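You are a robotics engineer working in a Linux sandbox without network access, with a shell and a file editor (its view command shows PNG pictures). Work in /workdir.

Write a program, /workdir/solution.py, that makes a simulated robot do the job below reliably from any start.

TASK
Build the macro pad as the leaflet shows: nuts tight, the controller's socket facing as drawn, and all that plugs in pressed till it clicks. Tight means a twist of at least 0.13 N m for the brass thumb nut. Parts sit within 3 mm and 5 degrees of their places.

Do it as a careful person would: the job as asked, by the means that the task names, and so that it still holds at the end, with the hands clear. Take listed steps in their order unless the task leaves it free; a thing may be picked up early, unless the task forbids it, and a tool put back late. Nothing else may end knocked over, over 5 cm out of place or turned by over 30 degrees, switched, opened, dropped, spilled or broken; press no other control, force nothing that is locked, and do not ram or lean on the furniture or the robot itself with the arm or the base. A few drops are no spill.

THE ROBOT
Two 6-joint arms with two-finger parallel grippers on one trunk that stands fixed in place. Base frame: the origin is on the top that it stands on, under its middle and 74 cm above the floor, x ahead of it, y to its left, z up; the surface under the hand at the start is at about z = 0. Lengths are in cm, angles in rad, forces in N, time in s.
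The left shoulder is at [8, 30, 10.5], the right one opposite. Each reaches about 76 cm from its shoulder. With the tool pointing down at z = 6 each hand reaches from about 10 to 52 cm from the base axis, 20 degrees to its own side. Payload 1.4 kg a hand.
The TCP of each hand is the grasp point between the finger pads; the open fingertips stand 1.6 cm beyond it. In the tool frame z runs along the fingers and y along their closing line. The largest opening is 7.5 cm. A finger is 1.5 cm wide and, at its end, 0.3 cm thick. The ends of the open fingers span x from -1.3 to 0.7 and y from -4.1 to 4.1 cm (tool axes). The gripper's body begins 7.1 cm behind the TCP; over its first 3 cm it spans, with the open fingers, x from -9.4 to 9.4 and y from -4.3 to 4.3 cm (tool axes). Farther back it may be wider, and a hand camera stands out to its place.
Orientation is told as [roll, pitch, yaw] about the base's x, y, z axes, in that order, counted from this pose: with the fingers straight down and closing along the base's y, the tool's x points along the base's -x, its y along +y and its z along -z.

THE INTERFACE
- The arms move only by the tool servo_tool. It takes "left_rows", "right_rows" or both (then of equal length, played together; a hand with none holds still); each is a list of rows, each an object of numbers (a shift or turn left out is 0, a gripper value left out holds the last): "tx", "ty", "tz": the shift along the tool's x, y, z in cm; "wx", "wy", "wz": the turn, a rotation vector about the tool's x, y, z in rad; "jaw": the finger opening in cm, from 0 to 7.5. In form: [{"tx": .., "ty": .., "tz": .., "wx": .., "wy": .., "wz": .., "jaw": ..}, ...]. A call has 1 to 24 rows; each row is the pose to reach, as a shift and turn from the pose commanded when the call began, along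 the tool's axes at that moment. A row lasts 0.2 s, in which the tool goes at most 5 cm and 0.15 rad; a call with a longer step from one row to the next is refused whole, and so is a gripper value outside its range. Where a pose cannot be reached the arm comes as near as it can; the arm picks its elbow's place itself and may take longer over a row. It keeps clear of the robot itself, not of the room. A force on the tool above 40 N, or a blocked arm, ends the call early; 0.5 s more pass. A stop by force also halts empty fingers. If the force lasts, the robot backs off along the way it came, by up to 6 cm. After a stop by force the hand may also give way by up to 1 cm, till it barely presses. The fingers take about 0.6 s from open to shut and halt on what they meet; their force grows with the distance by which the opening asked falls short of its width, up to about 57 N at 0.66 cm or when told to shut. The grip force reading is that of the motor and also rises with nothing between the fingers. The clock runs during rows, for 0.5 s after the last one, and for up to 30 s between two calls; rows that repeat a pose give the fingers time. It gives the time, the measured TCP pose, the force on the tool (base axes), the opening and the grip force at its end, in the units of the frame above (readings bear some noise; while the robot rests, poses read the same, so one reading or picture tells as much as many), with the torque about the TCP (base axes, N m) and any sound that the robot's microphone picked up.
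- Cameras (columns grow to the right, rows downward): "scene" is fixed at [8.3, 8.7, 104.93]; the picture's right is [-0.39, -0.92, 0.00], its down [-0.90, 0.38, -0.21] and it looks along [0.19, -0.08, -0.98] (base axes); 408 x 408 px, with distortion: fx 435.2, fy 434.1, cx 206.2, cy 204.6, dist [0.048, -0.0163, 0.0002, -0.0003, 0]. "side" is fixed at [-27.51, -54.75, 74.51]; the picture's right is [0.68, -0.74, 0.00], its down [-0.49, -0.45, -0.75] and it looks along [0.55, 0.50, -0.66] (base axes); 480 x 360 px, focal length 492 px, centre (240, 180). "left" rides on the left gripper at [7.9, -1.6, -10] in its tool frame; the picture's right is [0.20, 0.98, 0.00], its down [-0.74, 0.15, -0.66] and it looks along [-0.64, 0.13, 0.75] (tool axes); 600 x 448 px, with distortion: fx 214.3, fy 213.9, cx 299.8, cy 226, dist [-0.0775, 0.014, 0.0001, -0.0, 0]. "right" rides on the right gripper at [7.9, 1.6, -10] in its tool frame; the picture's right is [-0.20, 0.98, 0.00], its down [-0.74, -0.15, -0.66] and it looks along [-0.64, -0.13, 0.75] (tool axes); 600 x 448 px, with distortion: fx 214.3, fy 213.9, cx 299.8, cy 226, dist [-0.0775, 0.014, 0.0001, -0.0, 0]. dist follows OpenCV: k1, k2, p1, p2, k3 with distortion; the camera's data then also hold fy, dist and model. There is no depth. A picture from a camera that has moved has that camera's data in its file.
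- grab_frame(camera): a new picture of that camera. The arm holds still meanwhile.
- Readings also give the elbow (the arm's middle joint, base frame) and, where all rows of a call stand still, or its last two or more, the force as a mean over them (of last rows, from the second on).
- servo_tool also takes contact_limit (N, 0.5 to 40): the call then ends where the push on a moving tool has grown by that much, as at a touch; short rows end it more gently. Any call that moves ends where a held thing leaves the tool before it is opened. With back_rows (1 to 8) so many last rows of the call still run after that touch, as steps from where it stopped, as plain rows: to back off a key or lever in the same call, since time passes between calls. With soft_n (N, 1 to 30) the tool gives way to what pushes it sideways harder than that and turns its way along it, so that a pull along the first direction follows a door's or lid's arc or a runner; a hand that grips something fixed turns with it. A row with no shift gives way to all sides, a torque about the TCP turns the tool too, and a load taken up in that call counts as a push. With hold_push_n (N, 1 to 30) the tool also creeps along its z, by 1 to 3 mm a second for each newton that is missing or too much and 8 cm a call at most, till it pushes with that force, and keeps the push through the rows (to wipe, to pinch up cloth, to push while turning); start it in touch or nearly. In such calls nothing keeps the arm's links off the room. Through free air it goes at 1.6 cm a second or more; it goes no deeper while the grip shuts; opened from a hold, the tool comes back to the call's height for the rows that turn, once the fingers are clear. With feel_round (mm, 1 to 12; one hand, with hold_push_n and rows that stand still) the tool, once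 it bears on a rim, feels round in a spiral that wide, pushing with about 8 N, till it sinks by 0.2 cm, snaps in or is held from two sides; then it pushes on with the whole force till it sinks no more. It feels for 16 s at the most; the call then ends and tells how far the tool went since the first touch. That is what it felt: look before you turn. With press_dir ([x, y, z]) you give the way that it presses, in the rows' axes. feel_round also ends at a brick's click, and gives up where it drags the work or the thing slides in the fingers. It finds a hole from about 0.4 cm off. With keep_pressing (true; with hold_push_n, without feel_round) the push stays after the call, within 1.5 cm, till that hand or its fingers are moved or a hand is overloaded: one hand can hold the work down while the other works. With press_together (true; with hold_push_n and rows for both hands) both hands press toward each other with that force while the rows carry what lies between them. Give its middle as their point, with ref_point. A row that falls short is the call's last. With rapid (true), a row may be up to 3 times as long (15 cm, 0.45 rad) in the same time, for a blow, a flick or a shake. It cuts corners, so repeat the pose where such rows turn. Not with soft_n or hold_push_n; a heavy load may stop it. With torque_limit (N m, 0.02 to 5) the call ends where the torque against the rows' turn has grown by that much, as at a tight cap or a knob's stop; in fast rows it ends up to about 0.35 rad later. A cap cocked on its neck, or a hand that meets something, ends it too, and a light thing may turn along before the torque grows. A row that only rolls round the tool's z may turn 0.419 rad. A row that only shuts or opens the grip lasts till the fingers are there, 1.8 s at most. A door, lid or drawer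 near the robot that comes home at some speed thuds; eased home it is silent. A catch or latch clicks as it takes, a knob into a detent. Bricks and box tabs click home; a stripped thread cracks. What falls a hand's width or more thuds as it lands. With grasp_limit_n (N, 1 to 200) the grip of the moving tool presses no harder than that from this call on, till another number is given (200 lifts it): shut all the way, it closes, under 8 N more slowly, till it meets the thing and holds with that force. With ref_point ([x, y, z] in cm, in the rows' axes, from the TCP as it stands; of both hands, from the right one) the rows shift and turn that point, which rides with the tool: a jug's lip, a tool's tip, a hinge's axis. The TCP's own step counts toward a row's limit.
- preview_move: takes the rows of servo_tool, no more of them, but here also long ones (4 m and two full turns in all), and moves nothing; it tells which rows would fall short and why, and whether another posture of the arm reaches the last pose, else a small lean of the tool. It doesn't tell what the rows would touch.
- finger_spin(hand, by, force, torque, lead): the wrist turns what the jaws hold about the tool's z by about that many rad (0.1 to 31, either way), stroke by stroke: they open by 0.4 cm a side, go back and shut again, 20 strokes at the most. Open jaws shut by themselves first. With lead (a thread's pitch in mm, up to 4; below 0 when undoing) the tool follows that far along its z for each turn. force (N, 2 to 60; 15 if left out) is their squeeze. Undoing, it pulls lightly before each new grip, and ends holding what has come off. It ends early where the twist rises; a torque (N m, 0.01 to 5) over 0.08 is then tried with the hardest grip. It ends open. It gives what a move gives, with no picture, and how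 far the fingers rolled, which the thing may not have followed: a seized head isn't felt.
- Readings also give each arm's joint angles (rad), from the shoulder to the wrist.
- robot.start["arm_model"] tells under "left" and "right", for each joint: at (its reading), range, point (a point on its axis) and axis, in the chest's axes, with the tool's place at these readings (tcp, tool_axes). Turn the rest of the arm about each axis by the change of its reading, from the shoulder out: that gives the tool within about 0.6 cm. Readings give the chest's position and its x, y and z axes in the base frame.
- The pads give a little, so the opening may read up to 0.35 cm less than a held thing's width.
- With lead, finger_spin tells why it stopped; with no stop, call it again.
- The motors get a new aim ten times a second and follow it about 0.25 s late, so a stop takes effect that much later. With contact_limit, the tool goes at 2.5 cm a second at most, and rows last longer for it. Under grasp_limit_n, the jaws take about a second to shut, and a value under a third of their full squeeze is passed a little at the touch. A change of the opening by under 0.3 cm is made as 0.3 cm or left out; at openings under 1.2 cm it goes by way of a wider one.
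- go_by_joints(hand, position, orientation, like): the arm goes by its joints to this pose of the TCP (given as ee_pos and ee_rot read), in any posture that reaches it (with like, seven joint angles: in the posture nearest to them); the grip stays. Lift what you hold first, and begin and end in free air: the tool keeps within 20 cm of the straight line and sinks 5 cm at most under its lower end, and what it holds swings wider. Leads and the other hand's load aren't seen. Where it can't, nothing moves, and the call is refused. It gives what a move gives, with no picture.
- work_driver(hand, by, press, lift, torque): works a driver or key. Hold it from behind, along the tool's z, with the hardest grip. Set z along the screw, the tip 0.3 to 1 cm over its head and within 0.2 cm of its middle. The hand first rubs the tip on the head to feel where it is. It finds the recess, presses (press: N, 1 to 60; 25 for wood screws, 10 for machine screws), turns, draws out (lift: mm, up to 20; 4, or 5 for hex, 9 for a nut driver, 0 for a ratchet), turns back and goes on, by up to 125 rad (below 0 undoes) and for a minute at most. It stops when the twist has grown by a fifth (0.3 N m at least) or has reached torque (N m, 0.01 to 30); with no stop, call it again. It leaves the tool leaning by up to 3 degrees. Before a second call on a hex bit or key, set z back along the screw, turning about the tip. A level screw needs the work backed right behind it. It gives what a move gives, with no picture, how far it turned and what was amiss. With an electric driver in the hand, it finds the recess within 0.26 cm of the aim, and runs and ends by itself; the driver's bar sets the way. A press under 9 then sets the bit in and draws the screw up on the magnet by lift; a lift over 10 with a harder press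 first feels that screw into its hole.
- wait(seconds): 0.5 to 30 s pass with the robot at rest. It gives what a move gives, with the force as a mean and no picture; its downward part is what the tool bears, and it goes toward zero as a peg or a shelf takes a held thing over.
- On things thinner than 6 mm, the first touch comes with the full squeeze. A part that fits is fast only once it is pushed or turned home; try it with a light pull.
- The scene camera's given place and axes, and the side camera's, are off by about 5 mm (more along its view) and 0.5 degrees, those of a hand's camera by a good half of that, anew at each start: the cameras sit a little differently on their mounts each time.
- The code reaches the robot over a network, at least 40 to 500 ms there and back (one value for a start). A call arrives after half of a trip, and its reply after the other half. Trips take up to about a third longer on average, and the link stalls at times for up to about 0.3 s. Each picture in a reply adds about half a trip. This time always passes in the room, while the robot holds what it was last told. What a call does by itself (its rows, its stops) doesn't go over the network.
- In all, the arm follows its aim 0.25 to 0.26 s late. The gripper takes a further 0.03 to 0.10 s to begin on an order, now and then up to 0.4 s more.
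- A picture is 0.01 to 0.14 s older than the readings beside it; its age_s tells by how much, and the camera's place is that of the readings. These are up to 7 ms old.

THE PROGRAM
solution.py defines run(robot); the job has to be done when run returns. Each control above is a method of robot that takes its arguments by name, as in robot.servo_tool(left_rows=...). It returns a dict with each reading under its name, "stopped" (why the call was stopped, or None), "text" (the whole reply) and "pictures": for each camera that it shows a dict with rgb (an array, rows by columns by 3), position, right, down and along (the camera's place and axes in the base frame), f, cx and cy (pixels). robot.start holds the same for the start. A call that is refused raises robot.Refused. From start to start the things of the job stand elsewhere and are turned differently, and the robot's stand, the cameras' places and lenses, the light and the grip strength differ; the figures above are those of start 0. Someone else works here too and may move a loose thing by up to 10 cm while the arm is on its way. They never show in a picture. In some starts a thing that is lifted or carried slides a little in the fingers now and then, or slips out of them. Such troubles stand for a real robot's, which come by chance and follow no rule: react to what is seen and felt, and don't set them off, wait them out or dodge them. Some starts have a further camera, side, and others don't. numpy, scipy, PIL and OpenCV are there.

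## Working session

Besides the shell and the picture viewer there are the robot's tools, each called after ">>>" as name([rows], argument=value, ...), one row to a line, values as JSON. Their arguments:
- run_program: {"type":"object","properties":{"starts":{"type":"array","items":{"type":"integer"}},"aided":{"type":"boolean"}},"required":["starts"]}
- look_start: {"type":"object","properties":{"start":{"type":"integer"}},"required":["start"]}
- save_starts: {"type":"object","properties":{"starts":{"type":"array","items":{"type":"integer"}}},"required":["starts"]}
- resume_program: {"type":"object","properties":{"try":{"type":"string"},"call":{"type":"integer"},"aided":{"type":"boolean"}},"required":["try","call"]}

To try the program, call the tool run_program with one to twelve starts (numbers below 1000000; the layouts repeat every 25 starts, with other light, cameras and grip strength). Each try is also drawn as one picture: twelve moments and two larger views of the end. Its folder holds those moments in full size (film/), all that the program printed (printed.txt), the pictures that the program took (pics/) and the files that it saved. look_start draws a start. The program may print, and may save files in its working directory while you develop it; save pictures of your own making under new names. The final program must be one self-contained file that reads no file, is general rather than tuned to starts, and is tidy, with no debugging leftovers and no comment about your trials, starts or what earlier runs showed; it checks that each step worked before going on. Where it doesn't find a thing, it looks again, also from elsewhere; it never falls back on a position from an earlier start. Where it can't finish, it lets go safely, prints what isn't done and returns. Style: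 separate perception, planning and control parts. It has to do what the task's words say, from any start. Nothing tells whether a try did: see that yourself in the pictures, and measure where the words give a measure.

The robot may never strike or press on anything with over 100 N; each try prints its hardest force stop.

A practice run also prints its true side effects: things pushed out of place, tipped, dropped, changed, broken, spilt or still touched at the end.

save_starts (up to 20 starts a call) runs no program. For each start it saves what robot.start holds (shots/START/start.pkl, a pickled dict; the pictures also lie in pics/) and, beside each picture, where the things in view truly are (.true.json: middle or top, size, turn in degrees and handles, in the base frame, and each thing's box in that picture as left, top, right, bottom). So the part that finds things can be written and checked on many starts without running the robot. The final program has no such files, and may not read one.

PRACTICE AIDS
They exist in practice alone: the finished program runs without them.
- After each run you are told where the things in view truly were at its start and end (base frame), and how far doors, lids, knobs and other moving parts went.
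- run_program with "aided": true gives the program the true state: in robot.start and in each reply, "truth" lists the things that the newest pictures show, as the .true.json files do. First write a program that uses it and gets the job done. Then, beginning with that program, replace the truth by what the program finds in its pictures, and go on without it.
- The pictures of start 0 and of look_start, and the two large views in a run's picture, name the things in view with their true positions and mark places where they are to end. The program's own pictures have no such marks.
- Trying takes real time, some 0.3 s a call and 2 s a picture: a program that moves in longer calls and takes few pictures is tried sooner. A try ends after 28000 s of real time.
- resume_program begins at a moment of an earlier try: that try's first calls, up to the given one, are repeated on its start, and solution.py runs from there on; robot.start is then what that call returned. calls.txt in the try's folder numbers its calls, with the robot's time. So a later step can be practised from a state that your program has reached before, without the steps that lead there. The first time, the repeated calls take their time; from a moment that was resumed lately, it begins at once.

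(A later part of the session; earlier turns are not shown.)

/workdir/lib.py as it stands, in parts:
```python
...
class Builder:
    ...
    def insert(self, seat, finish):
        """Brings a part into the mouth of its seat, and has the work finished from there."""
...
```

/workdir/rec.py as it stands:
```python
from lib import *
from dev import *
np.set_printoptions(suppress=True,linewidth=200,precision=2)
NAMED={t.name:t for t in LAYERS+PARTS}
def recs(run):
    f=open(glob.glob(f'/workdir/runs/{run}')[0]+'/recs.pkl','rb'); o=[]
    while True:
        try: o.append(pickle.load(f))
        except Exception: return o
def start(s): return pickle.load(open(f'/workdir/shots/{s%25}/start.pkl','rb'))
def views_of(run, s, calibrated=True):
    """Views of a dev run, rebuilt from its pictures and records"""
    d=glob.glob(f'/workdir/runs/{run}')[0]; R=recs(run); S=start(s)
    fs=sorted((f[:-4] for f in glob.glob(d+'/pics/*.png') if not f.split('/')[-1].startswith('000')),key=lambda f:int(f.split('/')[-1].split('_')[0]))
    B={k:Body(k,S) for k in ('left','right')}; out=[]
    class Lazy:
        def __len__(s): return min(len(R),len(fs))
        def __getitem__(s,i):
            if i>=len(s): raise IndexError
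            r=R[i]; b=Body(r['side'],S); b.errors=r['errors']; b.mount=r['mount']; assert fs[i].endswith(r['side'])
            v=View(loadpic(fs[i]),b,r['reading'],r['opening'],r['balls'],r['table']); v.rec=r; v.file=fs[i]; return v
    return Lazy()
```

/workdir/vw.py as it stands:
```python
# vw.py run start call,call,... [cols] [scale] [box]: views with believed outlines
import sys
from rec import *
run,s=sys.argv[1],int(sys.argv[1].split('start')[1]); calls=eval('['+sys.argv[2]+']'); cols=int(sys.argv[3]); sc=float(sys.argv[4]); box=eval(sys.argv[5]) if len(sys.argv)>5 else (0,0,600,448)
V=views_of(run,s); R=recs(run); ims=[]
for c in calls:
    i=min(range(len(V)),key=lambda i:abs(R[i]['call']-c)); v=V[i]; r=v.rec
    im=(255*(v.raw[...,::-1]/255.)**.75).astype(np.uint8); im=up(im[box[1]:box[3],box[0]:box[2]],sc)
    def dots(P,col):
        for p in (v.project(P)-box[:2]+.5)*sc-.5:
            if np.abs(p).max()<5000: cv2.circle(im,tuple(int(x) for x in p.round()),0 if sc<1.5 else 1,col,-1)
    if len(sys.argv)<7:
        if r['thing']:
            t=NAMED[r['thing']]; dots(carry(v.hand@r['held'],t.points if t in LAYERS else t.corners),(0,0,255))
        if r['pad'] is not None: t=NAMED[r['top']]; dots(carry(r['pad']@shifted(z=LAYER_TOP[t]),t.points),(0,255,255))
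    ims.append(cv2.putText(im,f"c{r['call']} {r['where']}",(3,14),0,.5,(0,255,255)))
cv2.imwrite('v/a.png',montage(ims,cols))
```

>>> run_program(starts=[4,19,12,8,21,22,23,24,3,6], aided=true)

```text
start 4: the program ran to its end; ended at 110 s after 74 calls; force stops 0; side effects: none; picture: runs/038_start4/film.png
truly, at the start (base frame, cm): macro pad base middle [24.2, -38.0, 1.6], turned -90.0 degrees; cork sheet middle [38.3, -38.7, 1.3], turned -87.0 degrees; green circuit board middle [26.6, -66.8, 2.3], turned -19.0 degrees; white spacer middle [39.6, -61.5, 1.3], turned -90.0 degrees; macro pad switch plate middle [23.9, -14.7, 1.4], turned -87.0 degrees; orange top frame middle [37.2, -15.1, 1.4], turned -80.0 degrees; brass thumb nut middle [31.6, -41.9, 0.7], turned -157.0 degrees; brass thumb nut middle [44.9, -15.4, 0.7], turned -163.0 degrees; blue controller board middle [33.2, -54.4, 0.6], turned -173.0 degrees; small display middle [45.6, -55.7, 0.5], turned 35.0 degrees; red key switch middle [17.0, -40.1, 0.8], turned -153.0 degrees; yellow key switch middle [12.0, -56.3, 0.8], turned 144.0 degrees; green key switch middle [13.6, -48.8, 0.8], turned -49.0 degrees; blue key switch middle [31.0, -30.1, 0.8], turned 64.0 degrees; red keycap middle [10.5, -20.4, 0.6], turned 30.0 degrees; green keycap middle [15.9, -5.5, 0.6], turned -137.0 degrees
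truly, at the end (base frame, cm): macro pad base middle [24.2, -38.0, 1.6], turned -90.0 degrees; cork sheet middle [38.3, -38.7, 1.3], turned -87.0 degrees; green circuit board middle [26.6, -66.8, 2.3], turned -19.0 degrees; white spacer middle [39.6, -61.5, 1.3], turned -90.0 degrees; macro pad switch plate middle [23.9, -14.7, 1.4], turned -87.0 degrees; orange top frame middle [37.2, -15.1, 1.4], turned -80.0 degrees; brass thumb nut middle [31.6, -41.9, 0.7], turned -157.0 degrees; brass thumb nut middle [44.9, -15.4, 0.7], turned -163.0 degrees; blue controller board middle [33.2, -54.4, 0.6], turned -173.0 degrees; small display middle [45.6, -55.7, 0.5], turned 35.0 degrees; red key switch middle [17.0, -40.1, 0.8], turned -153.0 degrees; green key switch middle [13.6, -48.8, 0.8], turned -49.0 degrees; blue key switch middle [31.0, -30.1, 0.8], turned 64.0 degrees; red keycap middle [10.5, -20.4, 0.6], turned 30.0 degrees; yellow keycap middle [23.1, -23.2, 0.6], turned 65.0 degrees; green keycap middle [15.9, -5.5, 0.6], turned -137.0 degrees

start 19: the program ran to its end; ended at 354 s after 287 calls; force stops 0; side effects: none; picture: runs/038_start19/film.png
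truly, at the start (base frame, cm): macro pad base middle [24.2, -18.0, 1.6], turned -90.0 degrees; cork sheet middle [39.6, -18.0, 1.3], turned -90.0 degrees; green circuit board middle [19.5, -41.9, 1.9], turned 61.0 degrees; white spacer middle [42.2, -41.1, 0.8], turned -91.0 degrees; macro pad switch plate middle [25.3, 5.1, 1.4], turned -86.0 degrees; orange top frame middle [39.6, 5.5, 1.4], turned -90.0 degrees; brass thumb nut middle [31.3, -38.7, 0.7], turned 38.0 degrees; brass thumb nut middle [34.1, -15.5, 0.7], turned 23.0 degrees; blue controller board middle [12.8, -18.2, 0.6], turned 4.0 degrees; small display middle [32.4, -20.3, 0.5], turned 2.0 degrees; red key switch middle [18.7, -14.8, 0.8], turned -71.0 degrees; yellow key switch middle [30.9, -25.2, 0.8], turned 94.0 degrees; green key switch middle [12.5, -7.7, 0.8], turned -149.0 degrees; blue key switch middle [36.0, -30.7, 0.8], turned -146.0 degrees; red keycap middle [33.9, -6.9, 0.6], turned -62.0 degrees; yellow keycap middle [44.7, 11.5, 0.6], turned 159.0 degrees
truly, at the end (base frame, cm): macro pad base middle [24.2, -18.0, 1.6], turned -90.0 degrees; cork sheet middle [39.6, -18.0, 1.3], turned -90.0 degrees; green circuit board middle [19.5, -41.9, 1.9], turned 61.0 degrees; white spacer middle [42.2, -41.1, 0.8], turned -91.0 degrees; macro pad switch plate middle [25.3, 5.1, 1.4], turned -86.0 degrees; orange top frame middle [39.6, 5.5, 1.4], turned -90.0 degrees; brass thumb nut middle [32.1, -35.9, 0.7], turned 45.0 degrees; brass thumb nut middle [34.1, -15.5, 0.7], turned 23.0 degrees; blue controller board middle [12.8, -18.2, 0.6], turned 4.0 degrees; small display middle [33.2, -25.3, 0.5], turned -1.0 degrees; red key switch middle [17.2, -23.9, 0.8], turned -61.0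 degrees; yellow key switch middle [28.9, -25.3, 0.7], turned -96.0 degrees; green key switch middle [15.5, -7.8, 0.8], turned -156.0 degrees; blue key switch middle [35.2, -27.5, 0.8], turned -139.0 degrees; red keycap middle [33.6, -12.5, 0.6], turned -71.0 degrees; yellow keycap middle [44.7, 11.5, 0.6], turned 159.0 degrees

start 12: the program ran to its end; ended at 446 s after 305 calls; force stops 0; side effects: none; picture: runs/038_start12/film.png
truly, at the start (base frame, cm): macro pad base middle [23.3, -21.1, 1.6], turned -94.0 degrees; cork sheet middle [37.9, -17.9, 1.3], turned -94.0 degrees; green circuit board middle [20.6, -40.8, 1.1], turned -15.0 degrees; white spacer middle [39.6, -41.5, 1.3], turned -90.0 degrees; macro pad switch plate middle [25.9, 5.5, 1.4], turned -93.0 degrees; orange top frame middle [39.0, 4.8, 1.4], turned -94.0 degrees; brass thumb nut middle [33.3, -52.8, 0.7], turned -49.0 degrees; brass thumb nut middle [53.6, 3.1, 0.7], turned -166.0 degrees; blue controller board middle [31.1, -14.9, 0.6], turned -28.0 degrees; small display middle [10.3, 2.8, 0.5], turned -77.0 degrees; red key switch middle [6.6, -16.7, 0.8], turned 135.0 degrees; green key switch middle [46.6, -0.2, 0.8], turned -54.0 degrees; blue key switch middle [29.2, -50.3, 0.8], turned 29.0 degrees; red keycap middle [31.2, -23.3, 0.6], turned 169.0 degrees; yellow keycap middle [49.8, 4.0, 0.6], turned -80.0 degrees; green keycap middle [12.0, -7.8, 0.6], turned 2.0 degrees
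truly, at the end (base frame, cm): macro pad base middle [23.3, -21.1, 1.6], turned -94.0 degrees; cork sheet middle [37.9, -17.9, 1.3], turned -94.0 degrees; green circuit board middle [20.6, -40.8, 1.1], turned -15.0 degrees; white spacer middle [39.6, -41.5, 1.3], turned -90.0 degrees; macro pad switch plate middle [25.9, 5.5, 1.4], turned -93.0 degrees; orange top frame middle [39.0, 4.8, 1.4], turned -94.0 degrees; brass thumb nut middle [33.3, -52.8, 0.7], turned -49.0 degrees; brass thumb nut middle [53.6, 3.1, 0.7], turned -166.0 degrees; blue controller board middle [32.0, -17.7, 0.6], turned -35.0 degrees; small display middle [15.3, 8.9, 0.5], turned -145.0 degrees; red key switch middle [14.4, -16.3, 0.8], turned 137.0 degrees; green key switch middle [46.6, -0.2, 0.8], turned -54.0 degrees; blue key switch middle [29.9, -48.2, 0.8], turned 33.0 degrees; red keycap middle [31.8, -25.5, 0.6], turned 164.0 degrees; yellow keycap middle [49.8, 4.0, 0.6], turned -80.0 degrees; green keycap middle [12.0, -7.8, 0.6], turned 2.0 degrees

start 8: the program ran to its end; ended at 446 s after 328 calls; force stops 0; side effects: none; picture: runs/038_start8/film.png
truly, at the start (base frame, cm): macro pad base middle [24.2, -9.4, 1.6], turned -99.0 degrees; cork sheet middle [41.1, -7.2, 1.3], turned -84.0 degrees; green circuit board middle [20.2, -32.2, 2.2], turned -78.0 degrees; white spacer middle [39.6, -31.5, 1.3], turned -90.0 degrees; macro pad switch plate middle [24.2, 15.5, 1.4], turned -90.0 degrees; orange top frame middle [38.3, 16.2, 1.4], turned -91.0 degrees; brass thumb nut middle [33.7, -41.5, 0.7], turned 163.0 degrees; brass thumb nut middle [30.8, 19.5, 0.7], turned -93.0 degrees; blue controller board middle [10.5, -8.2, 0.6],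 turned 92.0 degrees; small display middle [11.0, -0.6, 0.5], turned -5.0 degrees; red key switch middle [16.6, -1.2, 0.8], turned 126.0 degrees; yellow key switch middle [45.1, -39.8, 0.8], turned -51.0 degrees; green key switch middle [29.6, 13.3, 0.8], turned -110.0 degrees; blue key switch middle [50.4, -28.4, 0.8], turned -100.0 degrees; red keycap middle [15.5, 12.2, 0.6], turned 24.0 degrees; yellow keycap middle [46.1, 16.1, 0.6], turned -94.0 degrees
truly, at the end (base frame, cm): macro pad base middle [24.2, -9.4, 1.6], turned -99.0 degrees; cork sheet middle [41.1, -7.2, 1.3], turned -84.0 degrees; green circuit board middle [20.2, -32.2, 2.2], turned -78.0 degrees; white spacer middle [39.5, -31.5, 1.3], turned -90.0 degrees; macro pad switch plate middle [24.2, 15.5, 1.4], turned -90.0 degrees; orange top frame middle [38.3, 16.2, 1.4], turned -91.0 degrees; brass thumb nut middle [33.9, -38.8, 0.7], turned 154.0 degrees; brass thumb nut middle [30.8, 19.5, 0.7], turned -93.0 degrees; blue controller board middle [15.4, -0.8, 0.6], turned 95.0 degrees; small display middle [10.5, -0.4, 0.5], turned -14.0 degrees; red key switch middle [18.9, 0.0, 0.8], turned 77.0 degrees; yellow key switch middle [39.7, -34.7, 0.8], turned -17.0 degrees; green key switch middle [30.5, 16.1, 0.8], turned -105.0 degrees; blue key switch middle [39.7, -31.5, 0.8], turned -160.0 degrees; red keycap middle [18.0, 12.6, 0.6], turned 30.0 degrees; yellow keycap middle [39.4, 25.0, 2.1], turned -82.0 degrees

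start 21: the program ran to its end; ended at 552 s after 274 calls; force stops 1, the hardest at 40 N; side effects: none; picture: runs/038_start21/film.png
truly, at the start (base frame, cm): macro pad base middle [25.5, -19.4, 1.6], turned -87.0 degrees; cork sheet middle [39.6, -18.0, 1.3], turned -90.0 degrees; green circuit board middle [21.1, -43.8, 1.9], turned 165.0 degrees; white spacer middle [39.6, -41.5, 1.3], turned -90.0 degrees; macro pad switch plate middle [25.4, 4.6, 1.4], turned -89.0 degrees; orange top frame middle [39.6, 5.5, 1.4], turned -90.0 degrees; brass thumb nut middle [34.1, -23.3, 0.7], turned -158.0 degrees; brass thumb nut middle [33.1, 3.8, 0.7], turned -16.0 degrees; blue controller board middle [32.6, -13.4, 0.6], turned -61.0 degrees; small display middle [14.9, 2.3, 0.5], turned -166.0 degrees; red key switch middle [15.5, -35.1, 0.8], turned 61.0 degrees; yellow key switch middle [15.3, -26.3, 0.8], turned -47.0 degrees; green key switch middle [21.2, -39.0, 0.8], turned -122.0 degrees; blue key switch middle [28.2, -34.7, 0.8], turned 118.0 degrees; red keycap middle [11.0, -17.0, 0.6], turned -77.0 degrees; yellow keycap middle [53.8, 9.7, 0.6], turned -60.0 degrees
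truly, at the end (base frame, cm): macro pad base middle [25.5, -19.4, 1.6], turned -87.0 degrees; cork sheet middle [39.6, -18.0, 1.3], turned -90.0 degrees; green circuit board middle [21.1, -43.8, 1.9], turned 165.0 degrees; white spacer middle [39.6, -41.5, 1.3], turned -90.0 degrees; macro pad switch plate middle [25.4, 4.6, 1.4], turned -89.0 degrees; orange top frame middle [39.6, 5.5, 1.4], turned -90.0 degrees; brass thumb nut middle [34.4, -26.1, 0.7], turned -163.0 degrees; brass thumb nut middle [33.1, 3.8, 0.7], turned -16.0 degrees; blue controller board middle [33.2, -20.1, 0.6], turned -87.0 degrees; small display middle [14.9, 2.3, 0.5], turned -166.0 degrees; red key switch middle [31.8, -39.0, 0.8], turned 62.0 degrees; yellow key switch middle [15.3, -26.3, 0.8], turned -47.0 degrees; green key switch middle [21.2, -39.0, 0.8], turned -122.0 degrees; blue key switch middle [28.2, -34.7, 0.8], turned 118.0 degrees; red keycap middle [11.0, -17.0, 0.6], turned -77.0 degrees; yellow keycap middle [53.8, 9.7, 0.6], turned -60.0 degrees

start 22: the program ran to its end; ended at 441 s after 307 calls; force stops 0; side effects: none; picture: runs/038_start22/film.png
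truly, at the start (base frame, cm): macro pad base middle [18.8, -14.0, 1.6], turned -174.0 degrees; cork sheet middle [39.6, -8.0, 1.3], turned -90.0 degrees; green circuit board middle [21.9, -30.8, 2.3], turned 106.0 degrees; white spacer middle [40.1, -30.8, 1.3], turned -87.0 degrees; macro pad switch plate middle [27.3, 15.2, 1.4], turned -88.0 degrees; orange top frame middle [36.4, 15.6, 0.8], turned -87.0 degrees; brass thumb nut middle [32.7, -9.8, 0.7], turned 1.0 degrees; brass thumb nut middle [32.6, -0.1, 0.7], turned -76.0 degrees; blue controller board middle [8.4, 6.4, 0.6], turned -125.0 degrees; small display middle [32.7, -25.3, 0.5], turned -34.0 degrees; red key switch middle [32.7, -14.8, 0.8], turned -130.0 degrees; yellow key switch middle [28.7, -35.3, 0.8], turned -122.0 degrees; green key switch middle [24.5, -2.0, 0.8], turned 2.0 degrees; blue key switch middle [21.3, -0.4, 0.8], turned -99.0 degrees; red keycap middle [14.2, 6.8, 0.6], turned 11.0 degrees; yellow keycap middle [27.1, -5.8, 0.6], turned -112.0 degrees
truly, at the end (base frame, cm): macro pad base middle [18.8, -14.0, 1.6], turned -174.0 degrees; cork sheet middle [39.6, -8.0, 1.3], turned -90.0 degrees; green circuit board middle [21.9, -30.8, 2.3], turned 106.0 degrees; white spacer middle [40.1, -30.8, 1.3], turned -87.0 degrees; macro pad switch plate middle [27.3, 15.2, 1.4], turned -88.0 degrees; orange top frame middle [36.4, 15.6, 0.8], turned -87.0 degrees; brass thumb nut middle [32.7, -9.8, 0.7], turned 1.0 degrees; brass thumb nut middle [32.1, 9.4, 0.7], turned -64.0 degrees; blue controller board middle [10.6, 5.9, 0.6], turned -114.0 degrees; small display middle [33.1, -26.9, 0.5], turned -40.0 degrees; red key switch middle [33.1, -21.1, 0.8], turned -105.0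 degrees; yellow key switch middle [30.2, -32.4, 0.8], turned -115.0 degrees; green key switch middle [15.0, -9.9, 0.8], turned 14.0 degrees; blue key switch middle [21.3, -0.4, 0.8], turned -99.0 degrees; red keycap middle [18.4, -0.3, 0.6], turned 0.0 degrees; yellow keycap middle [28.9, -6.9, 0.6], turned 85.0 degrees

start 23: the program ran to its end; ended at 481 s after 345 calls; force stops 0; side effects: none; picture: runs/038_start23/film.png
truly, at the start (base frame, cm): macro pad base middle [12.3, -16.9, 1.6], turned 178.0 degrees; cork sheet middle [40.0, -17.3, 1.3], turned -90.0 degrees; green circuit board middle [34.9, -45.2, 2.0], turned -92.0 degrees; white spacer middle [39.6, -41.5, 1.3], turned -90.0 degrees; macro pad switch plate middle [25.8, 4.6, 1.4], turned -98.0 degrees; orange top frame middle [39.6, 5.5, 1.4], turned -90.0 degrees; brass thumb nut middle [46.7, -41.6, 0.7], turned -172.0 degrees; brass thumb nut middle [30.3, -12.4, 0.7], turned 128.0 degrees; blue controller board middle [30.6, -24.5, 0.6], turned 168.0 degrees; small display middle [40.0, 8.5, 0.5], turned 1.0 degrees; red key switch middle [46.1, -45.3, 0.8], turned 163.0 degrees; yellow key switch middle [23.7, -31.8, 0.8], turned 170.0 degrees; green key switch middle [20.7, -43.3, 0.8], turned -180.0 degrees; blue key switch middle [24.4, -42.9, 0.8], turned -132.0 degrees; red keycap middle [33.5, 4.3, 0.6], turned 103.0 degrees; yellow keycap middle [45.0, -1.2, 0.6], turned -43.0 degrees
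truly, at the end (base frame, cm): macro pad base middle [12.3, -16.9, 1.6], turned 178.0 degrees; cork sheet middle [40.0, -17.3, 1.3], turned -90.0 degrees; green circuit board middle [34.9, -45.2, 2.0], turned -92.0 degrees; white spacer middle [39.6, -41.5, 1.3], turned -90.0 degrees; macro pad switch plate middle [25.8, 4.6, 1.4], turned -98.0 degrees; orange top frame middle [39.6, 5.5, 1.4], turned -90.0 degrees; brass thumb nut middle [46.7, -41.6, 0.7], turned -172.0 degrees; brass thumb nut middle [30.3, -12.4, 0.7], turned 128.0 degrees; blue controller board middle [31.5, -27.5, 0.6], turned 161.0 degrees; small display middle [32.3, -11.5, 0.5], turned -9.0 degrees; red key switch middle [46.3, -45.5, 0.8], turned 162.0 degrees; yellow key switch middle [23.8, -31.9, 0.8], turned 171.0 degrees; green key switch middle [23.1, -42.5, 0.8], turned -176.0 degrees; blue key switch middle [26.4, -41.3, 0.8], turned -126.0 degrees; red keycap middle [32.9, 12.0, 0.6], turned 115.0 degrees; yellow keycap middle [38.3, -15.2, 2.0], turned -57.0 degrees

start 24: the program ran to its end; ended at 448 s after 325 calls; force stops 0; side effects: none; picture: runs/038_start24/film.png
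truly, at the start (base frame, cm): macro pad base middle [15.8, -15.2, 1.6], turned -10.0 degrees; cork sheet middle [39.6, -8.0, 1.3], turned -90.0 degrees; green circuit board middle [35.8, -36.1, 2.4], turned 173.0 degrees; white spacer middle [39.8, -31.3, 1.3], turned -91.0 degrees; macro pad switch plate middle [27.1, 11.3, 1.4], turned -90.0 degrees; orange top frame middle [37.8, 15.3, 0.8], turned -90.0 degrees; brass thumb nut middle [34.0, -39.5, 0.7], turned 174.0 degrees; brass thumb nut middle [24.4, -5.7, 0.7], turned 151.0 degrees; blue controller board middle [31.0, -11.6, 0.6], turned 22.0 degrees; small display middle [45.7, -0.5, 0.5], turned -176.0 degrees; red key switch middle [32.6, -44.4, 0.8], turned -102.0 degrees; yellow key switch middle [27.6, -29.1, 0.8], turned 98.0 degrees; green key switch middle [18.8, -7.7, 0.8], turned 70.0 degrees; blue key switch middle [30.6, -32.5, 0.8], turned 172.0 degrees; red keycap middle [9.0, 13.8, 0.6], turned 148.0 degrees; yellow keycap middle [16.6, 0.1, 0.6], turned -50.0 degrees
truly, at the end (base frame, cm): macro pad base middle [15.8, -15.2, 1.6], turned -10.0 degrees; cork sheet middle [39.7, -8.0, 1.3], turned -91.0 degrees; green circuit board middle [35.2, -36.0, 2.4], turned 174.0 degrees; white spacer middle [39.8, -31.3, 1.3], turned -91.0 degrees; macro pad switch plate middle [27.1, 11.3, 1.5], turned -90.0 degrees; orange top frame middle [37.8, 15.3, 0.8], turned -90.0 degrees; brass thumb nut middle [34.0, -39.5, 0.7], turned 174.0 degrees; brass thumb nut middle [26.0, 3.3, 1.2], turned 163.0 degrees; blue controller board middle [31.3, -13.4, 0.6], turned 18.0 degrees; small display middle [32.3, -20.8, 0.5], turned -176.0 degrees; red key switch middle [32.0, -26.8, 0.8], turned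 -102.0 degrees; yellow key switch middle [35.3, -30.1, 0.8], turned -174.0 degrees; green key switch middle [21.5, -9.2, 0.8], turned 64.0 degrees; blue key switch middle [30.6, -32.5, 0.8], turned 172.0 degrees; red keycap middle [13.9, 11.4, 0.6], turned 158.0 degrees; yellow keycap middle [18.2, -1.5, 0.6], turned -54.0 degrees

start 3: the program ran to its end; ended at 584 s after 385 calls; force stops 0; side effects: none; picture: runs/038_start3/film.png
truly, at the start (base frame, cm): macro pad base middle [12.3, -12.4, 1.6], turned -19.0 degrees; cork sheet middle [39.6, -18.0, 1.3], turned -90.0 degrees; green circuit board middle [16.6, -30.1, 1.1], turned 96.0 degrees; white spacer middle [42.1, -41.5, 0.8], turned -86.0 degrees; macro pad switch plate middle [24.1, 5.2, 1.4], turned -88.0 degrees; orange top frame middle [39.6, 5.5, 1.4], turned -90.0 degrees; brass thumb nut middle [16.8, -49.7, 0.7], turned 168.0 degrees; brass thumb nut middle [9.7, -0.9, 0.7], turned 87.0 degrees; blue controller board middle [15.4, 11.7, 0.6], turned 152.0 degrees; small display middle [22.2, -28.2, 0.5], turned -180.0 degrees; red key switch middle [32.8, -25.6, 0.8], turned 64.0 degrees; yellow key switch middle [32.9, -44.8, 0.8], turned -109.0 degrees; green key switch middle [27.8, -38.4, 0.8], turned -87.0 degrees; blue key switch middle [35.0, -30.8, 0.8], turned 156.0 degrees; red keycap middle [31.9, 12.7, 0.6], turned -19.0 degrees; yellow keycap middle [30.0, -16.5, 0.6], turned 2.0 degrees
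truly, at the end (base frame, cm): macro pad base middle [12.3, -12.4, 1.6], turned -19.0 degrees; cork sheet middle [39.6, -18.0, 1.3], turned -90.0 degrees; green circuit board middle [16.6, -30.1, 1.1], turned 96.0 degrees; white spacer middle [42.1, -41.5, 0.8], turned -86.0 degrees; macro pad switch plate middle [24.1, 5.2, 1.4], turned -88.0 degrees; orange top frame middle [39.6, 5.5, 1.4], turned -90.0 degrees; brass thumb nut middle [16.8, -49.7, 0.7], turned 168.0 degrees; brass thumb nut middle [12.1, 0.2, 0.7], turned 92.0 degrees; blue controller board middle [18.9, 12.4, 0.6], turned 158.0 degrees; small display middle [25.5, -32.0, 0.5], turned 168.0 degrees; red key switch middle [33.1, -25.5, 0.8], turned 62.0 degrees; yellow key switch middle [33.0, -41.6, 0.8], turned -103.0 degrees; green key switch middle [29.3, -36.1, 0.8], turned -81.0 degrees; blue key switch middle [35.7, -24.6, 0.7], turned -152.0 degrees; red keycap middle [32.2, 16.0, 0.6], turned -13.0 degrees; yellow keycap middle [31.1, -19.0, 0.6], turned -4.0 degrees

start 6: the program ran to its end; ended at 405 s after 266 calls; force stops 0; side effects: none; picture: runs/038_start6/film.png
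truly, at the start (base frame, cm): macro pad base middle [24.7, -17.6, 1.6], turned -93.0 degrees; cork sheet middle [39.6, -18.0, 1.3], turned -90.0 degrees; green circuit board middle [37.1, -34.0, 2.5], turned 61.0 degrees; white spacer middle [39.6, -41.5, 1.3], turned -90.0 degrees; macro pad switch plate middle [24.2, 5.5, 1.4], turned -90.0 degrees; orange top frame middle [39.6, 5.5, 1.4], turned -90.0 degrees; brass thumb nut middle [45.9, -50.6, 0.7], turned -139.0 degrees; brass thumb nut middle [33.4, -12.2, 0.7], turned -180.0 degrees; blue controller board middle [5.6, 13.1, 0.6], turned -7.0 degrees; small display middle [16.8, -43.3, 0.5], turned 117.0 degrees; red key switch middle [13.9, -14.3, 0.8], turned -61.0 degrees; yellow key switch middle [50.1, -45.9, 0.8], turned 56.0 degrees; green key switch middle [44.8, -30.8, 0.8], turned -23.0 degrees; blue key switch middle [28.6, -47.7, 0.8], turned -36.0 degrees; red keycap middle [8.7, -3.4, 0.6], turned 95.0 degrees; yellow keycap middle [16.0, -10.6, 0.6], turned 178.0 degrees
truly, at the end (base frame, cm): macro pad base middle [24.7, -17.6, 1.6], turned -93.0 degrees; cork sheet middle [39.6, -18.0, 1.3], turned -90.0 degrees; green circuit board middle [37.1, -34.0, 2.5], turned 61.0 degrees; white spacer middle [39.6, -41.5, 1.3], turned -90.0 degrees; macro pad switch plate middle [24.2, 5.5, 1.4], turned -90.0 degrees; orange top frame middle [39.6, 5.5, 1.4], turned -90.0 degrees; brass thumb nut middle [39.1, -38.9, 0.7], turned -122.0 degrees; brass thumb nut middle [33.4, -12.2, 0.7], turned -180.0 degrees; blue controller board middle [5.6, 13.1, 0.6], turned -7.0 degrees; small display middle [21.5, -42.9, 0.5], turned 125.0 degrees; red key switch middle [14.1, -14.2, 0.8], turned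 -61.0 degrees; yellow key switch middle [50.1, -45.9, 0.8], turned 56.0 degrees; green key switch middle [31.9, -27.2, 0.8], turned 98.0 degrees; blue key switch middle [29.4, -45.9, 0.8], turned -32.0 degrees; red keycap middle [8.7, -3.4, 0.6], turned 95.0 degrees; yellow keycap middle [18.3, -11.1, 0.6], turned 173.0 degrees
```

```bash
cd /workdir; tail -8 tmp/mem.txt; grep -h TILT runs/038*/log.txt | awk '{print $4,$5,$6,$7,$(NF)}' | sort | cut -c1-100 | awk '{k=($1=="display")?$1" "$2:$1" "$3; v[k]=v[k]" "(($1=="display")?$3:$4)"/"$NF} END{for(k in v) print k":"v[k]}'; grep -h DROP runs/038*/log.txt | cut -c15-150 | sort; grep -E "TROUBLE|EXCEP|end real" runs/038*/log.txt | cut -c1-200
```

```text
Mem:            3984        1850        2056          13         308        2134
 13:34:16 up  8:38,  0 users,  load average: 0.12, 0.61, 0.38
Mem:            3984        1863        2028          13         323        2120
 13:35:16 up  8:39,  0 users,  load average: 0.39, 0.58, 0.38
Mem:            3984        1851        2027          13         336        2132
 13:36:16 up  8:40,  0 users,  load average: 0.19, 0.49, 0.36
Mem:            3984        1710        2155          13         349        2274
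 13:37:16 up  8:41,  0 users,  load average: 0.30, 0.46, 0.36
red 7: 1.33/tilt1 1.34/tilt0 1.34/tilt0 1.34/tilt0 1.34/tilt1 1.34/tilt2 1.35/tilt0 1.35/tilt1 1.35/tilt1 1.36/tilt0 1.36/tilt0 1.36/tilt0 1.36/tilt0 1.36/tilt2 1.37/tilt0
display 0: 1.32/tilt22 1.34/tilt11 1.34/tilt16 1.34/tilt19 1.36/tilt11 1.36/tilt12 1.36/tilt15 1.36/tilt6 1.36/tilt8 1.36/tilt9 1.4/tilt2 1.4/tilt5 1.41/tilt3
red 0: 1.33/tilt1 1.34/tilt0 1.34/tilt0 1.34/tilt1 1.35/tilt0 1.35/tilt1 1.35/tilt2 1.36/tilt0 1.36/tilt0 1.36/tilt1 1.36/tilt1 1.36/tilt2 1.36/tilt4
display 7: 1.11/tilt46 1.12/tilt46 1.36/tilt6 1.36/tilt9 1.37/tilt7 1.38/tilt0 1.39/tilt4 1.39/tilt5 1.4/tilt1 1.4/tilt3 1.41/tilt2 1.41/tilt3
OP blue keycap [] [ 26.76 -11.17]
OP blue keycap [] [ 29.95 -16.21]
OP blue keycap [] [ 33.18 -22.52]
OP blue keycap [] [21.79 -7.18]
OP blue keycap [] [22.88 -7.71]
OP blue keycap [] [25.28 -9.57]
OP blue keycap [] [33.76 26.93]
OP blue switch [([26.4, -41.3, 0.8], 0)] [ 33.61 -34.66]
OP blue switch [([29.4, -45.9, 0.8], 0)] [ 33.47 -35.99]
OP blue switch [([29.9, -48.2, 0.8], 0)] [ 32.86 -37.6 ]
OP blue switch [([35.2, -27.5, 0.8], 0)] [ 31.24 -18.46]
OP blue switch [([35.7, -24.6, 0.7], 129)] [ 31.55 -18.63]
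OP blue switch [([39.7, -31.5, 0.8], 0)] [ 31.75 -41.16]
OP controller [([10.7, 6.0, 0.6], 0)] [20.55  6.25]
OP controller [([15.4, -0.8, 0.6], 0)] [21.03  6.28]
OP controller [([18.9, 12.4, 0.6], 0)] [28.1  12.91]
OP controller [([31.3, -13.4, 0.6], 0)] [ 33.57 -24.84]
OP controller [([31.5, -27.5, 0.6], 0)] [ 33.   -36.54]
OP controller [([32.0, -17.7, 0.6], 0)] [ 33.78 -27.5 ]
OP display [([21.5, -42.9, 0.5], 45)] [ 31.17 -42.31]
OP display [([25.5, -32.0, 0.5], 0)] [ 32.22 -39.52]
OP display [([32.3, -11.5, 0.5], 45)] [ 32.76 -21.17]
OP display [([32.3, -20.8, 0.5], 45)] [ 33.8  -31.13]
OP display [([33.0, -25.4, 0.5], 45)] [ 33.7  -32.57]
OP display [([33.1, -26.9, 0.5], 45)] [ 33.   -37.82]
OP green switch [([15.0, -9.9, 0.8], 0)] [ 29.79 -15.75]
OP green switch [([15.5, -7.8, 0.8], 0)] [24.81 -9.24]
OP green switch [([21.5, -9.2, 0.8], 0)] [ 28.87 -14.1 ]
OP green switch [([23.1, -42.5, 0.8], 0)] [ 32.9  -38.17]
OP green switch [([29.3, -36.1, 0.8], 0)] [ 33.95 -28.13]
OP green switch [([30.5, 16.1, 0.8], 0)] [33.58 25.36]
OP green switch [([31.9, -27.2, 0.8], 0)] [ 31.35 -18.42]
OP knob [] [ 32.75 -21.92]
OP knob [] [ 34.08 -32.14]
OP knob [] [30.76 16.76]
OP knob [] [31.68 18.36]
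OP knob [] [32.21 20.38]
OP nut [([16.8, -49.7, 0.7], 0), ([12.1, 0.2, 0.7], 0)] [21.1   6.04]
OP nut [([32.1, -35.9, 0.7], 0), ([34.1, -15.5, 0.7], 0)] [ 33.81 -26.64]
OP nut [([32.7, -9.8, 0.7], 0), ([32.1, 9.4, 0.7], 0)] [31.65 18.74]
OP nut [([33.9, -38.8, 0.7], 0), ([30.8, 19.5, 0.7], 0)] [ 34.07 -28.62]
OP nut [([34.0, -39.5, 0.7], 0), ([26.0, 3.3, 1.2], 8)] [28.31 13.02]
OP nut [([34.4, -26.1, 0.7], 0), ([33.1, 3.8, 0.7], 0)] [ 33.48 -35.7 ]
OP nut [([39.1, -38.9, 0.7], 0), ([33.4, -12.2, 0.7], 0)] [ 33.94 -30.85]
OP red keycap [([13.9, 11.4, 0.6], 0)] [22.97  7.53]
OP red keycap [([18.0, 12.6, 0.6], 0)] [28.41 13.54]
OP red keycap [([18.4, -0.3, 0.6], 0)] [23.24 -7.79]
OP red keycap [([31.8, -25.5, 0.6], 0)] [ 33.33 -35.61]
OP red keycap [([32.2, 16.0, 0.6], 0)] [33.81 25.73]
OP red keycap [([32.9, 12.0, 0.6], 0)] [32.91 21.81]
OP red keycap [([33.6, -12.5, 0.6], 0)] [ 33.15 -23.31]
OP yellow keycap [([18.2, -1.5, 0.6], 0)] [ 26.08 -10.42]
OP yellow keycap [([18.3, -11.1, 0.6], 0)] [ 28.34 -12.86]
OP yellow keycap [([28.9, -6.9, 0.6], 180)] [ 31.67 -18.92]
OP yellow keycap [([31.1, -19.0, 0.6], 0)] [ 33.91 -27.95]
OP yellow keycap [([38.3, -15.2, 2.0], 0)] [ 33.66 -24.52]
OP yellow keycap [([39.4, 25.0, 2.1], 0)] [33.73 33.09]
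OP yellow switch [([24.3, -53.1, 0.8], 0)] [ 31.56 -41.43]
OP yellow switch [([28.9, -25.3, 0.7], 139)] [ 33.1  -37.23]
OP yellow switch [([30.2, -32.4, 0.8], 0)] [ 33.02 -23.82]
OP yellow switch [([33.0, -41.6, 0.8], 0)] [ 33.93 -31.95]
OP yellow switch [([35.3, -30.1, 0.8], 94)] [ 31.76 -41.19]
OP yellow switch [([39.7, -34.7, 0.8], 0)] [ 33.41 -24.52]
runs/038_start12/log.txt: 314.4 c190 TROUBLE stopped in row 1 (right hand): the held thing left the tool; the commanded pose is now the measured one ['<module>', 'take', 'close_on', 'set_jaw', 'play']
runs/038_start12/log.txt: 445.3 c305 end real 692.3414607048035
runs/038_start19/log.txt: 353.4 c287 end real 603.9104356765747
runs/038_start21/log.txt: 165.4 c69 TROUBLE the display is not to be seen ['_run_module_as_main', '_run_code', '<module>', 'locate']
runs/038_start21/log.txt: 282.4 c126 TROUBLE stopped in row 4 (right hand): the force on the tool passed its limit at 40 N (the readings are from after the stop); the commanded pose is now the measure
runs/038_start21/log.txt: 362.4 c166 TROUBLE the display is not to be seen ['_run_module_as_main', '_run_code', '<module>', 'locate']
runs/038_start21/log.txt: 469.6 c220 TROUBLE the display is not to be seen ['_run_module_as_main', '_run_code', '<module>', 'locate']
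runs/038_start21/log.txt: 516.9 c253 TROUBLE the fingers have missed the controller ['_run_module_as_main', '_run_code', '<module>', 'take', 'close_on']
runs/038_start21/log.txt: 551.7 c274 EXCEPTION Traceback (most recent call last):
runs/038_start21/log.txt: 551.7 c274 end real 900.6811995506287
runs/038_start22/log.txt: 332.5 c219 TROUBLE the arm has met something ['_run_module_as_main', '_run_code', '<module>', 'play']
runs/038_start22/log.txt: 336.8 c220 TROUBLE the arm has met something ['<module>', 'take', 'travel', 'follow', 'play']
runs/038_start22/log.txt: 440.2 c307 end real 672.4849052429199
runs/038_start23/log.txt: 356.5 c248 TROUBLE something beside the nut is in the fingers' way ['_run_module_as_main', '_run_code', '<module>', 'take', 'close_on']
runs/038_start23/log.txt: 463.4 c330 TROUBLE the yellow switch has slipped ['_run_code', '<module>', 'take', 'follow', 'play']
runs/038_start23/log.txt: 481.1 c345 end real 782.0906109809875
runs/038_start24/log.txt: 447.3 c325 end real 730.9061999320984
runs/038_start3/log.txt: 583.8 c385 end real 859.7608771324158
runs/038_start4/log.txt:  87.0 c46 TROUBLE the hand does not get to the knob ['_run_code', '<module>', 'put_aside', 'take', 'close_on']
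runs/038_start4/log.txt:  98.4 c60 TROUBLE the hand does not get to the knob ['_run_code', '<module>', 'put_aside', 'take', 'close_on']
runs/038_start4/log.txt: 110.0 c74 TROUBLE the hand does not get to the knob ['_run_code', '<module>', 'put_aside', 'take', 'close_on']
runs/038_start4/log.txt: 110.0 c74 end real 200.96574544906616
runs/038_start6/log.txt: 142.8 c75 TROUBLE the fingers have missed the display ['_run_module_as_main', '_run_code', '<module>', 'take', 'close_on']
runs/038_start6/log.txt: 187.3 c107 TROUBLE the fingers have missed the display ['_run_module_as_main', '_run_code', '<module>', 'take', 'close_on']
runs/038_start6/log.txt: 230.5 c137 TROUBLE the fingers have missed the display ['_run_module_as_main', '_run_code', '<module>', 'take', 'close_on']
runs/038_start6/log.txt: 345.6 c218 TROUBLE there is no clear way ['_run_module_as_main', '_run_code', '<module>', 'take', 'travel']
runs/038_start6/log.txt: 405.0 c266 end real 668.7827417850494
runs/038_start8/log.txt: 117.2 c68 TROUBLE the fingers have missed the red switch ['_run_module_as_main', '_run_code', '<module>', 'take', 'close_on']
runs/038_start8/log.txt: 226.2 c157 TROUBLE the fingers have missed the display ['_run_module_as_main', '_run_code', '<module>', 'take', 'close_on']
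runs/038_start8/log.txt: 261.8 c190 TROUBLE the fingers have missed the display ['_run_module_as_main', '_run_code', '<module>', 'take', 'close_on']
runs/038_start8/log.txt: 445.4 c328 end real 712.7334508895874
```

```bash
cd /workdir; grep -v "in hand" runs/038_start4/log.txt | sed -n '3,28p' | cut -c1-230; echo; grep -vE "in hand|closed" runs/038_start21/log.txt | cut -c1-330 | head -40
```

```text
  60.8 c33 plates top  [ 37.18 -15.14   1.5 ] y101 t0.0 n9; swit [ 23.82 -14.86   1.51] y-87 t0.3 n9; circ [ 26.76 -67.06   1.37] y-18 t0.7 n6; spac [ 39.74 -61.67   1.41] y90 t0.1 n6; cork [ 38.4  -38.87   1.4 ] y94 t0.1 n8; base
  60.8 c33 finds yellow switch 0.99 [ 12. -57.]; green keycap 0.97 [16. -6.]; red keycap 0.97 [ 10. -21.]; nut 0.92 [ 45. -15.]; green switch 0.92 [ 14. -49.]; nut 0.91 [ 32. -42.]; red switch 0.91 [ 17. -40.]; blue keycap 0.90 [ 
  60.8 c33 take knob [ 11.56 -35.28   0.  ] y-4 t0.0 right cost 2.9 yaw -90 at [ 0.   -0.61  1.96] pitch 23 fit=False touch=False
  77.8 c34    ! ["right hand out of reach, approached as far as the arm can: row 15 (row 15: the arm would meet the robot's body; short by 1.6 cm and 0.0 rad)"]
  77.8 c34     play 15 [ 13.89 -37.45   7.64] y87 t157.5 J [-1.157, -0.159, 0.0, 2.307, 1.363, 1.419, 0.443] w2.92 gf0.1 F[-0.9, 0.3, -0.2]
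  78.6 c35     play 1 [ 13.86 -35.85   6.51] y86 t157.2 J [-1.122, -0.194, 0.0, 2.389, 1.321, 1.41, 0.487] w2.92 gf0.1 F[0.0, -1.1, -0.3]
  78.6 c36   confirm [ 0.06 -0.03  0.    0.    0.    0.  ] true ? [np.float64(0.91)]
  79.9 c37    ! ["right hand out of reach, approached as far as the arm can: row 2 (row 2: the arm would meet the robot's body; short by 1.3 cm and 0.0 rad)"]
  79.9 c37     play 2 [ 12.89 -35.82   5.6 ] y86 t156.7 J [-1.183, -0.195, 0.0, 2.429, 1.29, 1.419, 0.424] w2.92 gf0.1 F[0.1, -0.5, 0.9]
  80.7 c38    ! ["right hand out of reach, approached as far as the arm can: row 1 (row 1: the arm would meet the robot's body; short by 1.6 cm and 0.0 rad)"]
  80.7 c38     play 1 [ 12.9  -35.82   5.6 ] y86 t156.7 J [-1.183, -0.195, 0.0, 2.429, 1.29, 1.419, 0.424] w2.92 gf0.0 F[-0.1, 0.0, 0.5]
  81.5 c39    ! ["right hand out of reach, approached as far as the arm can: row 1 (row 1: the arm would meet the robot's body; short by 1.3 cm and 0.0 rad)"]
  81.5 c39     play 2 [ 12.89 -35.82   5.6 ] y86 t156.7 J [-1.183, -0.195, 0.0, 2.429, 1.29, 1.419, 0.424] w2.92 gf0.0 F[0.1, -0.1, 0.1]
  82.2 c40    ! ["right hand out of reach, approached as far as the arm can: row 1 (row 1: the arm would meet the robot's body; short by 2.7 cm and 0.017 rad)"]
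  82.2 c40     play 1 [ 12.89 -35.81   5.6 ] y86 t156.7 J [-1.183, -0.195, 0.0, 2.429, 1.29, 1.419, 0.424] w2.92 gf0.2 F[0.0, 0.6, -0.2]
  83.0 c41    ! ["right hand out of reach, approached as far as the arm can: row 1 (row 1: the arm would meet the robot's body; short by 1.3 cm and 0.0 rad)"]
  83.0 c41     play 2 [ 12.89 -35.81   5.6 ] y86 t156.7 J [-1.183, -0.195, 0.0, 2.429, 1.29, 1.419, 0.424] w2.92 gf0.0 F[0.8, 0.1, 0.2]
  83.8 c42    ! ["right hand out of reach, approached as far as the arm can: row 1 (row 1: the arm would meet the robot's body; short by 2.6 cm and 0.017 rad)"]
  83.8 c42     play 1 [ 12.89 -35.81   5.6 ] y86 t156.7 J [-1.183, -0.195, 0.0, 2.429, 1.29, 1.419, 0.424] w2.92 gf0.1 F[0.6, 0.9, 0.8]
  84.6 c43    ! ["right hand out of reach, approached as far as the arm can: row 1 (row 1: the arm would meet the robot's body; short by 1.3 cm and 0.0 rad)"]
  84.6 c43     play 2 [ 12.89 -35.81   5.6 ] y86 t156.7 J [-1.183, -0.195, 0.0, 2.429, 1.29, 1.419, 0.424] w2.92 gf0.3 F[0.8, 0.5, -0.3]
  85.4 c44    ! ["right hand out of reach, approached as far as the arm can: row 1 (row 1: the arm would meet the robot's body; short by 2.6 cm and 0.017 rad)"]
  85.4 c44     play 1 [ 12.89 -35.81   5.6 ] y86 t156.7 J [-1.183, -0.195, 0.0, 2.429, 1.29, 1.419, 0.424] w2.92 gf0.1 F[-0.6, -0.1, 0.0]
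  86.2 c45    ! ["right hand out of reach, approached as far as the arm can: row 1 (row 1: the arm would meet the robot's body; short by 1.2 cm and 0.0 rad)"]
  86.2 c45     play 2 [ 12.89 -35.81   5.6 ] y86 t156.7 J [-1.183, -0.195, 0.0, 2.429, 1.29, 1.419, 0.424] w2.92 gf0.1 F[0.7, 0.0, 0.4]
  87.0 c46    ! ["right hand out of reach, approached as far as the arm can: row 1 (row 1: the arm would meet the robot's body; short by 2.6 cm and 0.017 rad)"]

  69.0 c34 tour 18 views
  69.0 c34 table -55.0 20 leaflet 62.0
  69.0 c34 plates top  [39.65  5.55  1.5 ] y90 t0.0 n9; circ [ 21.11 -44.1    1.  ] y165 t9.1 n9; spac [ 39.67 -41.56   1.41] y90 t0.1 n7; cork [ 39.66 -18.03   1.4 ] y90 t0.3 n6; base [ 25.5  -19.45   0.88] y93 t0.5 n9;
  69.0 c34 finds red keycap 0.99 [ 11. -17.]; knob 0.94 [14. -8.]; yellow switch 0.94 [ 15. -26.]; blue switch 0.94 [ 28. -35.]; green switch 0.93 [ 21. -39.]; blue keycap 0.93 [ 19. -22.]; red switch 0.93 [ 15. -35.]; yellow keycap 0.89 [54. 10.]; nut 0.87 [ 34. -23.]; nut 0.85 [33.  4.]; green keycap 0.67 [33. -9.]; controller
 165.4 c69 tour 16 views
 165.4 c69 search display 16 views: None
 165.4 c69 TROUBLE the display is not to be seen ['_run_module_as_main', '_run_code', '<module>', 'locate']
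 165.4 c69 take red switch [ 15.44 -35.2    0.  ] y-28 t0.0 right cost 2.1 yaw -45 at [0.   0.   1.86] pitch 0 fit=False touch=False
 173.3 c71   confirm [ 0.08  0.05  0.    0.    0.   -1.65] true-bel [-0.03  0.1   0.05] dy0 tilt0 [np.float64(1.0)]
 184.6 c80   taken w2.05 gf53.6 F[1.7, 0.2, -1.4] held [ 0.04 -0.06  0.03 -0.   -0.   -0.  ] true-bel [-0.04  0.14  0.07] dy0 tilt1
 184.6 c80 put red switch [ 32. -39.   0.] y-28 t0.0
 195.5 c86   put [ 31.96 -39.02   0.  ] y-28 t0.0 true-bel [-0.06  0.22  0.05] dy1 tilt0
 269.4 c122 tour 16 views
 269.4 c122 search display 16 views: [ 60.61 -21.06   0.  ] y75 t0.0 true-bel [-45.71  23.36   0.01] dy-61 tilt0
 269.4 c122 take display [ 60.61 -21.06   0.  ] y75 t0.0 right cost 2.4 yaw -90 at [-0.    0.61  1.96] pitch 23 fit=False touch=False
 279.3 c123    ! ["right hand out of reach, approached as far as the arm can: row 12 (row 12: the arm can't take that pose from this posture; short by 0.6 cm and 0.017 rad)"]
 280.3 c125   confirm NO true-bel [-45.71  23.36   0.01] dy-61 tilt0 []
 280.3 c125 take red switch [ 31.96 -39.02   0.  ] y-28 t0.0 right cost 0.0 yaw 0 at [0.  0.  2.4] pitch 0 fit=True touch=False
 282.4 c126    ! ['stopped in row 4 (right hand): the force on the tool passed its limit at 40 N (the readings are from after the stop); the commanded pose is now the measured one']
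 282.4 c126 TROUBLE stopped in row 4 (right hand): the force on the tool passed its limit at 40 N (the readings are from after the stop); the commanded pose is now the measured one ['<module>', 'take', 'travel', 'follow', 'play']
 282.4 c126 search display 1 views: None
 290.7 c132 tour 3 views
 290.7 c132 search display 3 views: None
 362.4 c166 tour 16 views
 362.4 c166 search display 16 views: None
 362.4 c166 TROUBLE the display is not to be seen ['_run_module_as_main', '_run_code', '<module>', 'locate']
 362.4 c166 take red switch [ 31.96 -39.02   0.  ] y-28 t0.0 right cost 0.0 yaw 0 at [0.  0.  2.4] pitch 0 fit=True touch=False
 370.7 c168   confirm [-0.06  0.11  0.    0.    0.    0.61] true-bel [-0.06  0.1   0.05] dy0 tilt0 [np.float64(0.98)]
 380.7 c176   taken w1.35 gf56.9 F[-1.7, 0.4, -0.3] held [ 0.11  0.    0.19  0.   -0.   -0.  ] true-bel [0.03 0.01 0.03] dy0 tilt1
 380.7 c176 TILT red switch 7 1.35 true-bel [0.03 0.01 0.03] dy0 tilt1
 380.7 c176 put red switch [ 31.96 -39.02   0.  ] y-28 t0.0
 390.0 c182   put [ 32.06 -39.02   0.  ] y-28 t0.0 true-bel [-0.06  0.02  0.05] dy-0 tilt0
 390.0 c182 search display 1 views: None
 397.5 c186 tour 2 views
 397.5 c186 search display 2 views: None
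 469.6 c220 tour 16 views
 469.6 c220 search display 16 views: None
 469.6 c220 TROUBLE the display is not to be seen ['_run_module_as_main', '_run_code', '<module>', 'locate']
 469.6 c220 take red switch [ 32.06 -39.02   0.  ] y-28 t0.0 right cost 0.0 yaw 0 at [0.  0.  2.4] pitch 0 fit=True touch=False
 479.3 c222   confirm [-0.01 -0.04  0.    0.    0.    0.65] true-bel [-0.03  0.05  0.05] dy-1 tilt0 [np.float64(0.99)]
```

```bash
cd /workdir; python3 vw.py 038_start21 "1,2,3,4,5,6,8,10,125" 3 0.75; grep -n "display\|switch plate" <(python3 - <<'E'
from rec import *
R=recs('038_start21')
for r in R[:18]: print(r['call'], r['side'], r['reading'][:3,3].round(0))
E
) ; python3 - <<'E'
import sys; sys.path.insert(0,'/workdir')
from rec import *
R=recs('038_start21')
for r in R[:18]: print(r['call'], r['side'], r['reading'][:3,3].round(0), end='; ')
E
```

```text
2 left [25. 14. 11.]; 4 left [18.  8. 12.]; 6 left [25. 14. 11.]; 8 left [22.  1. 12.]; 10 left [22.  1. 11.]; 13 right [ 29. -39.  11.]; 15 right [ 29. -39.  12.]; 18 right [ 14. -45.  12.]; 20 right [ 30. -21.  11.]; 22 right [  3. -13.  12.]; 24 right [ 15. -16.  11.]; 26 right [ 22. -36.  12.]; 28 right [ 22. -24.  12.]; 30 right [  9. -13.  12.]; 32 right [  9. -13.  11.]; 34 right [ 19. -19.  12.]; 37 left [34. 12. 11.]; 39 left [20.  9. 11.]; 
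```

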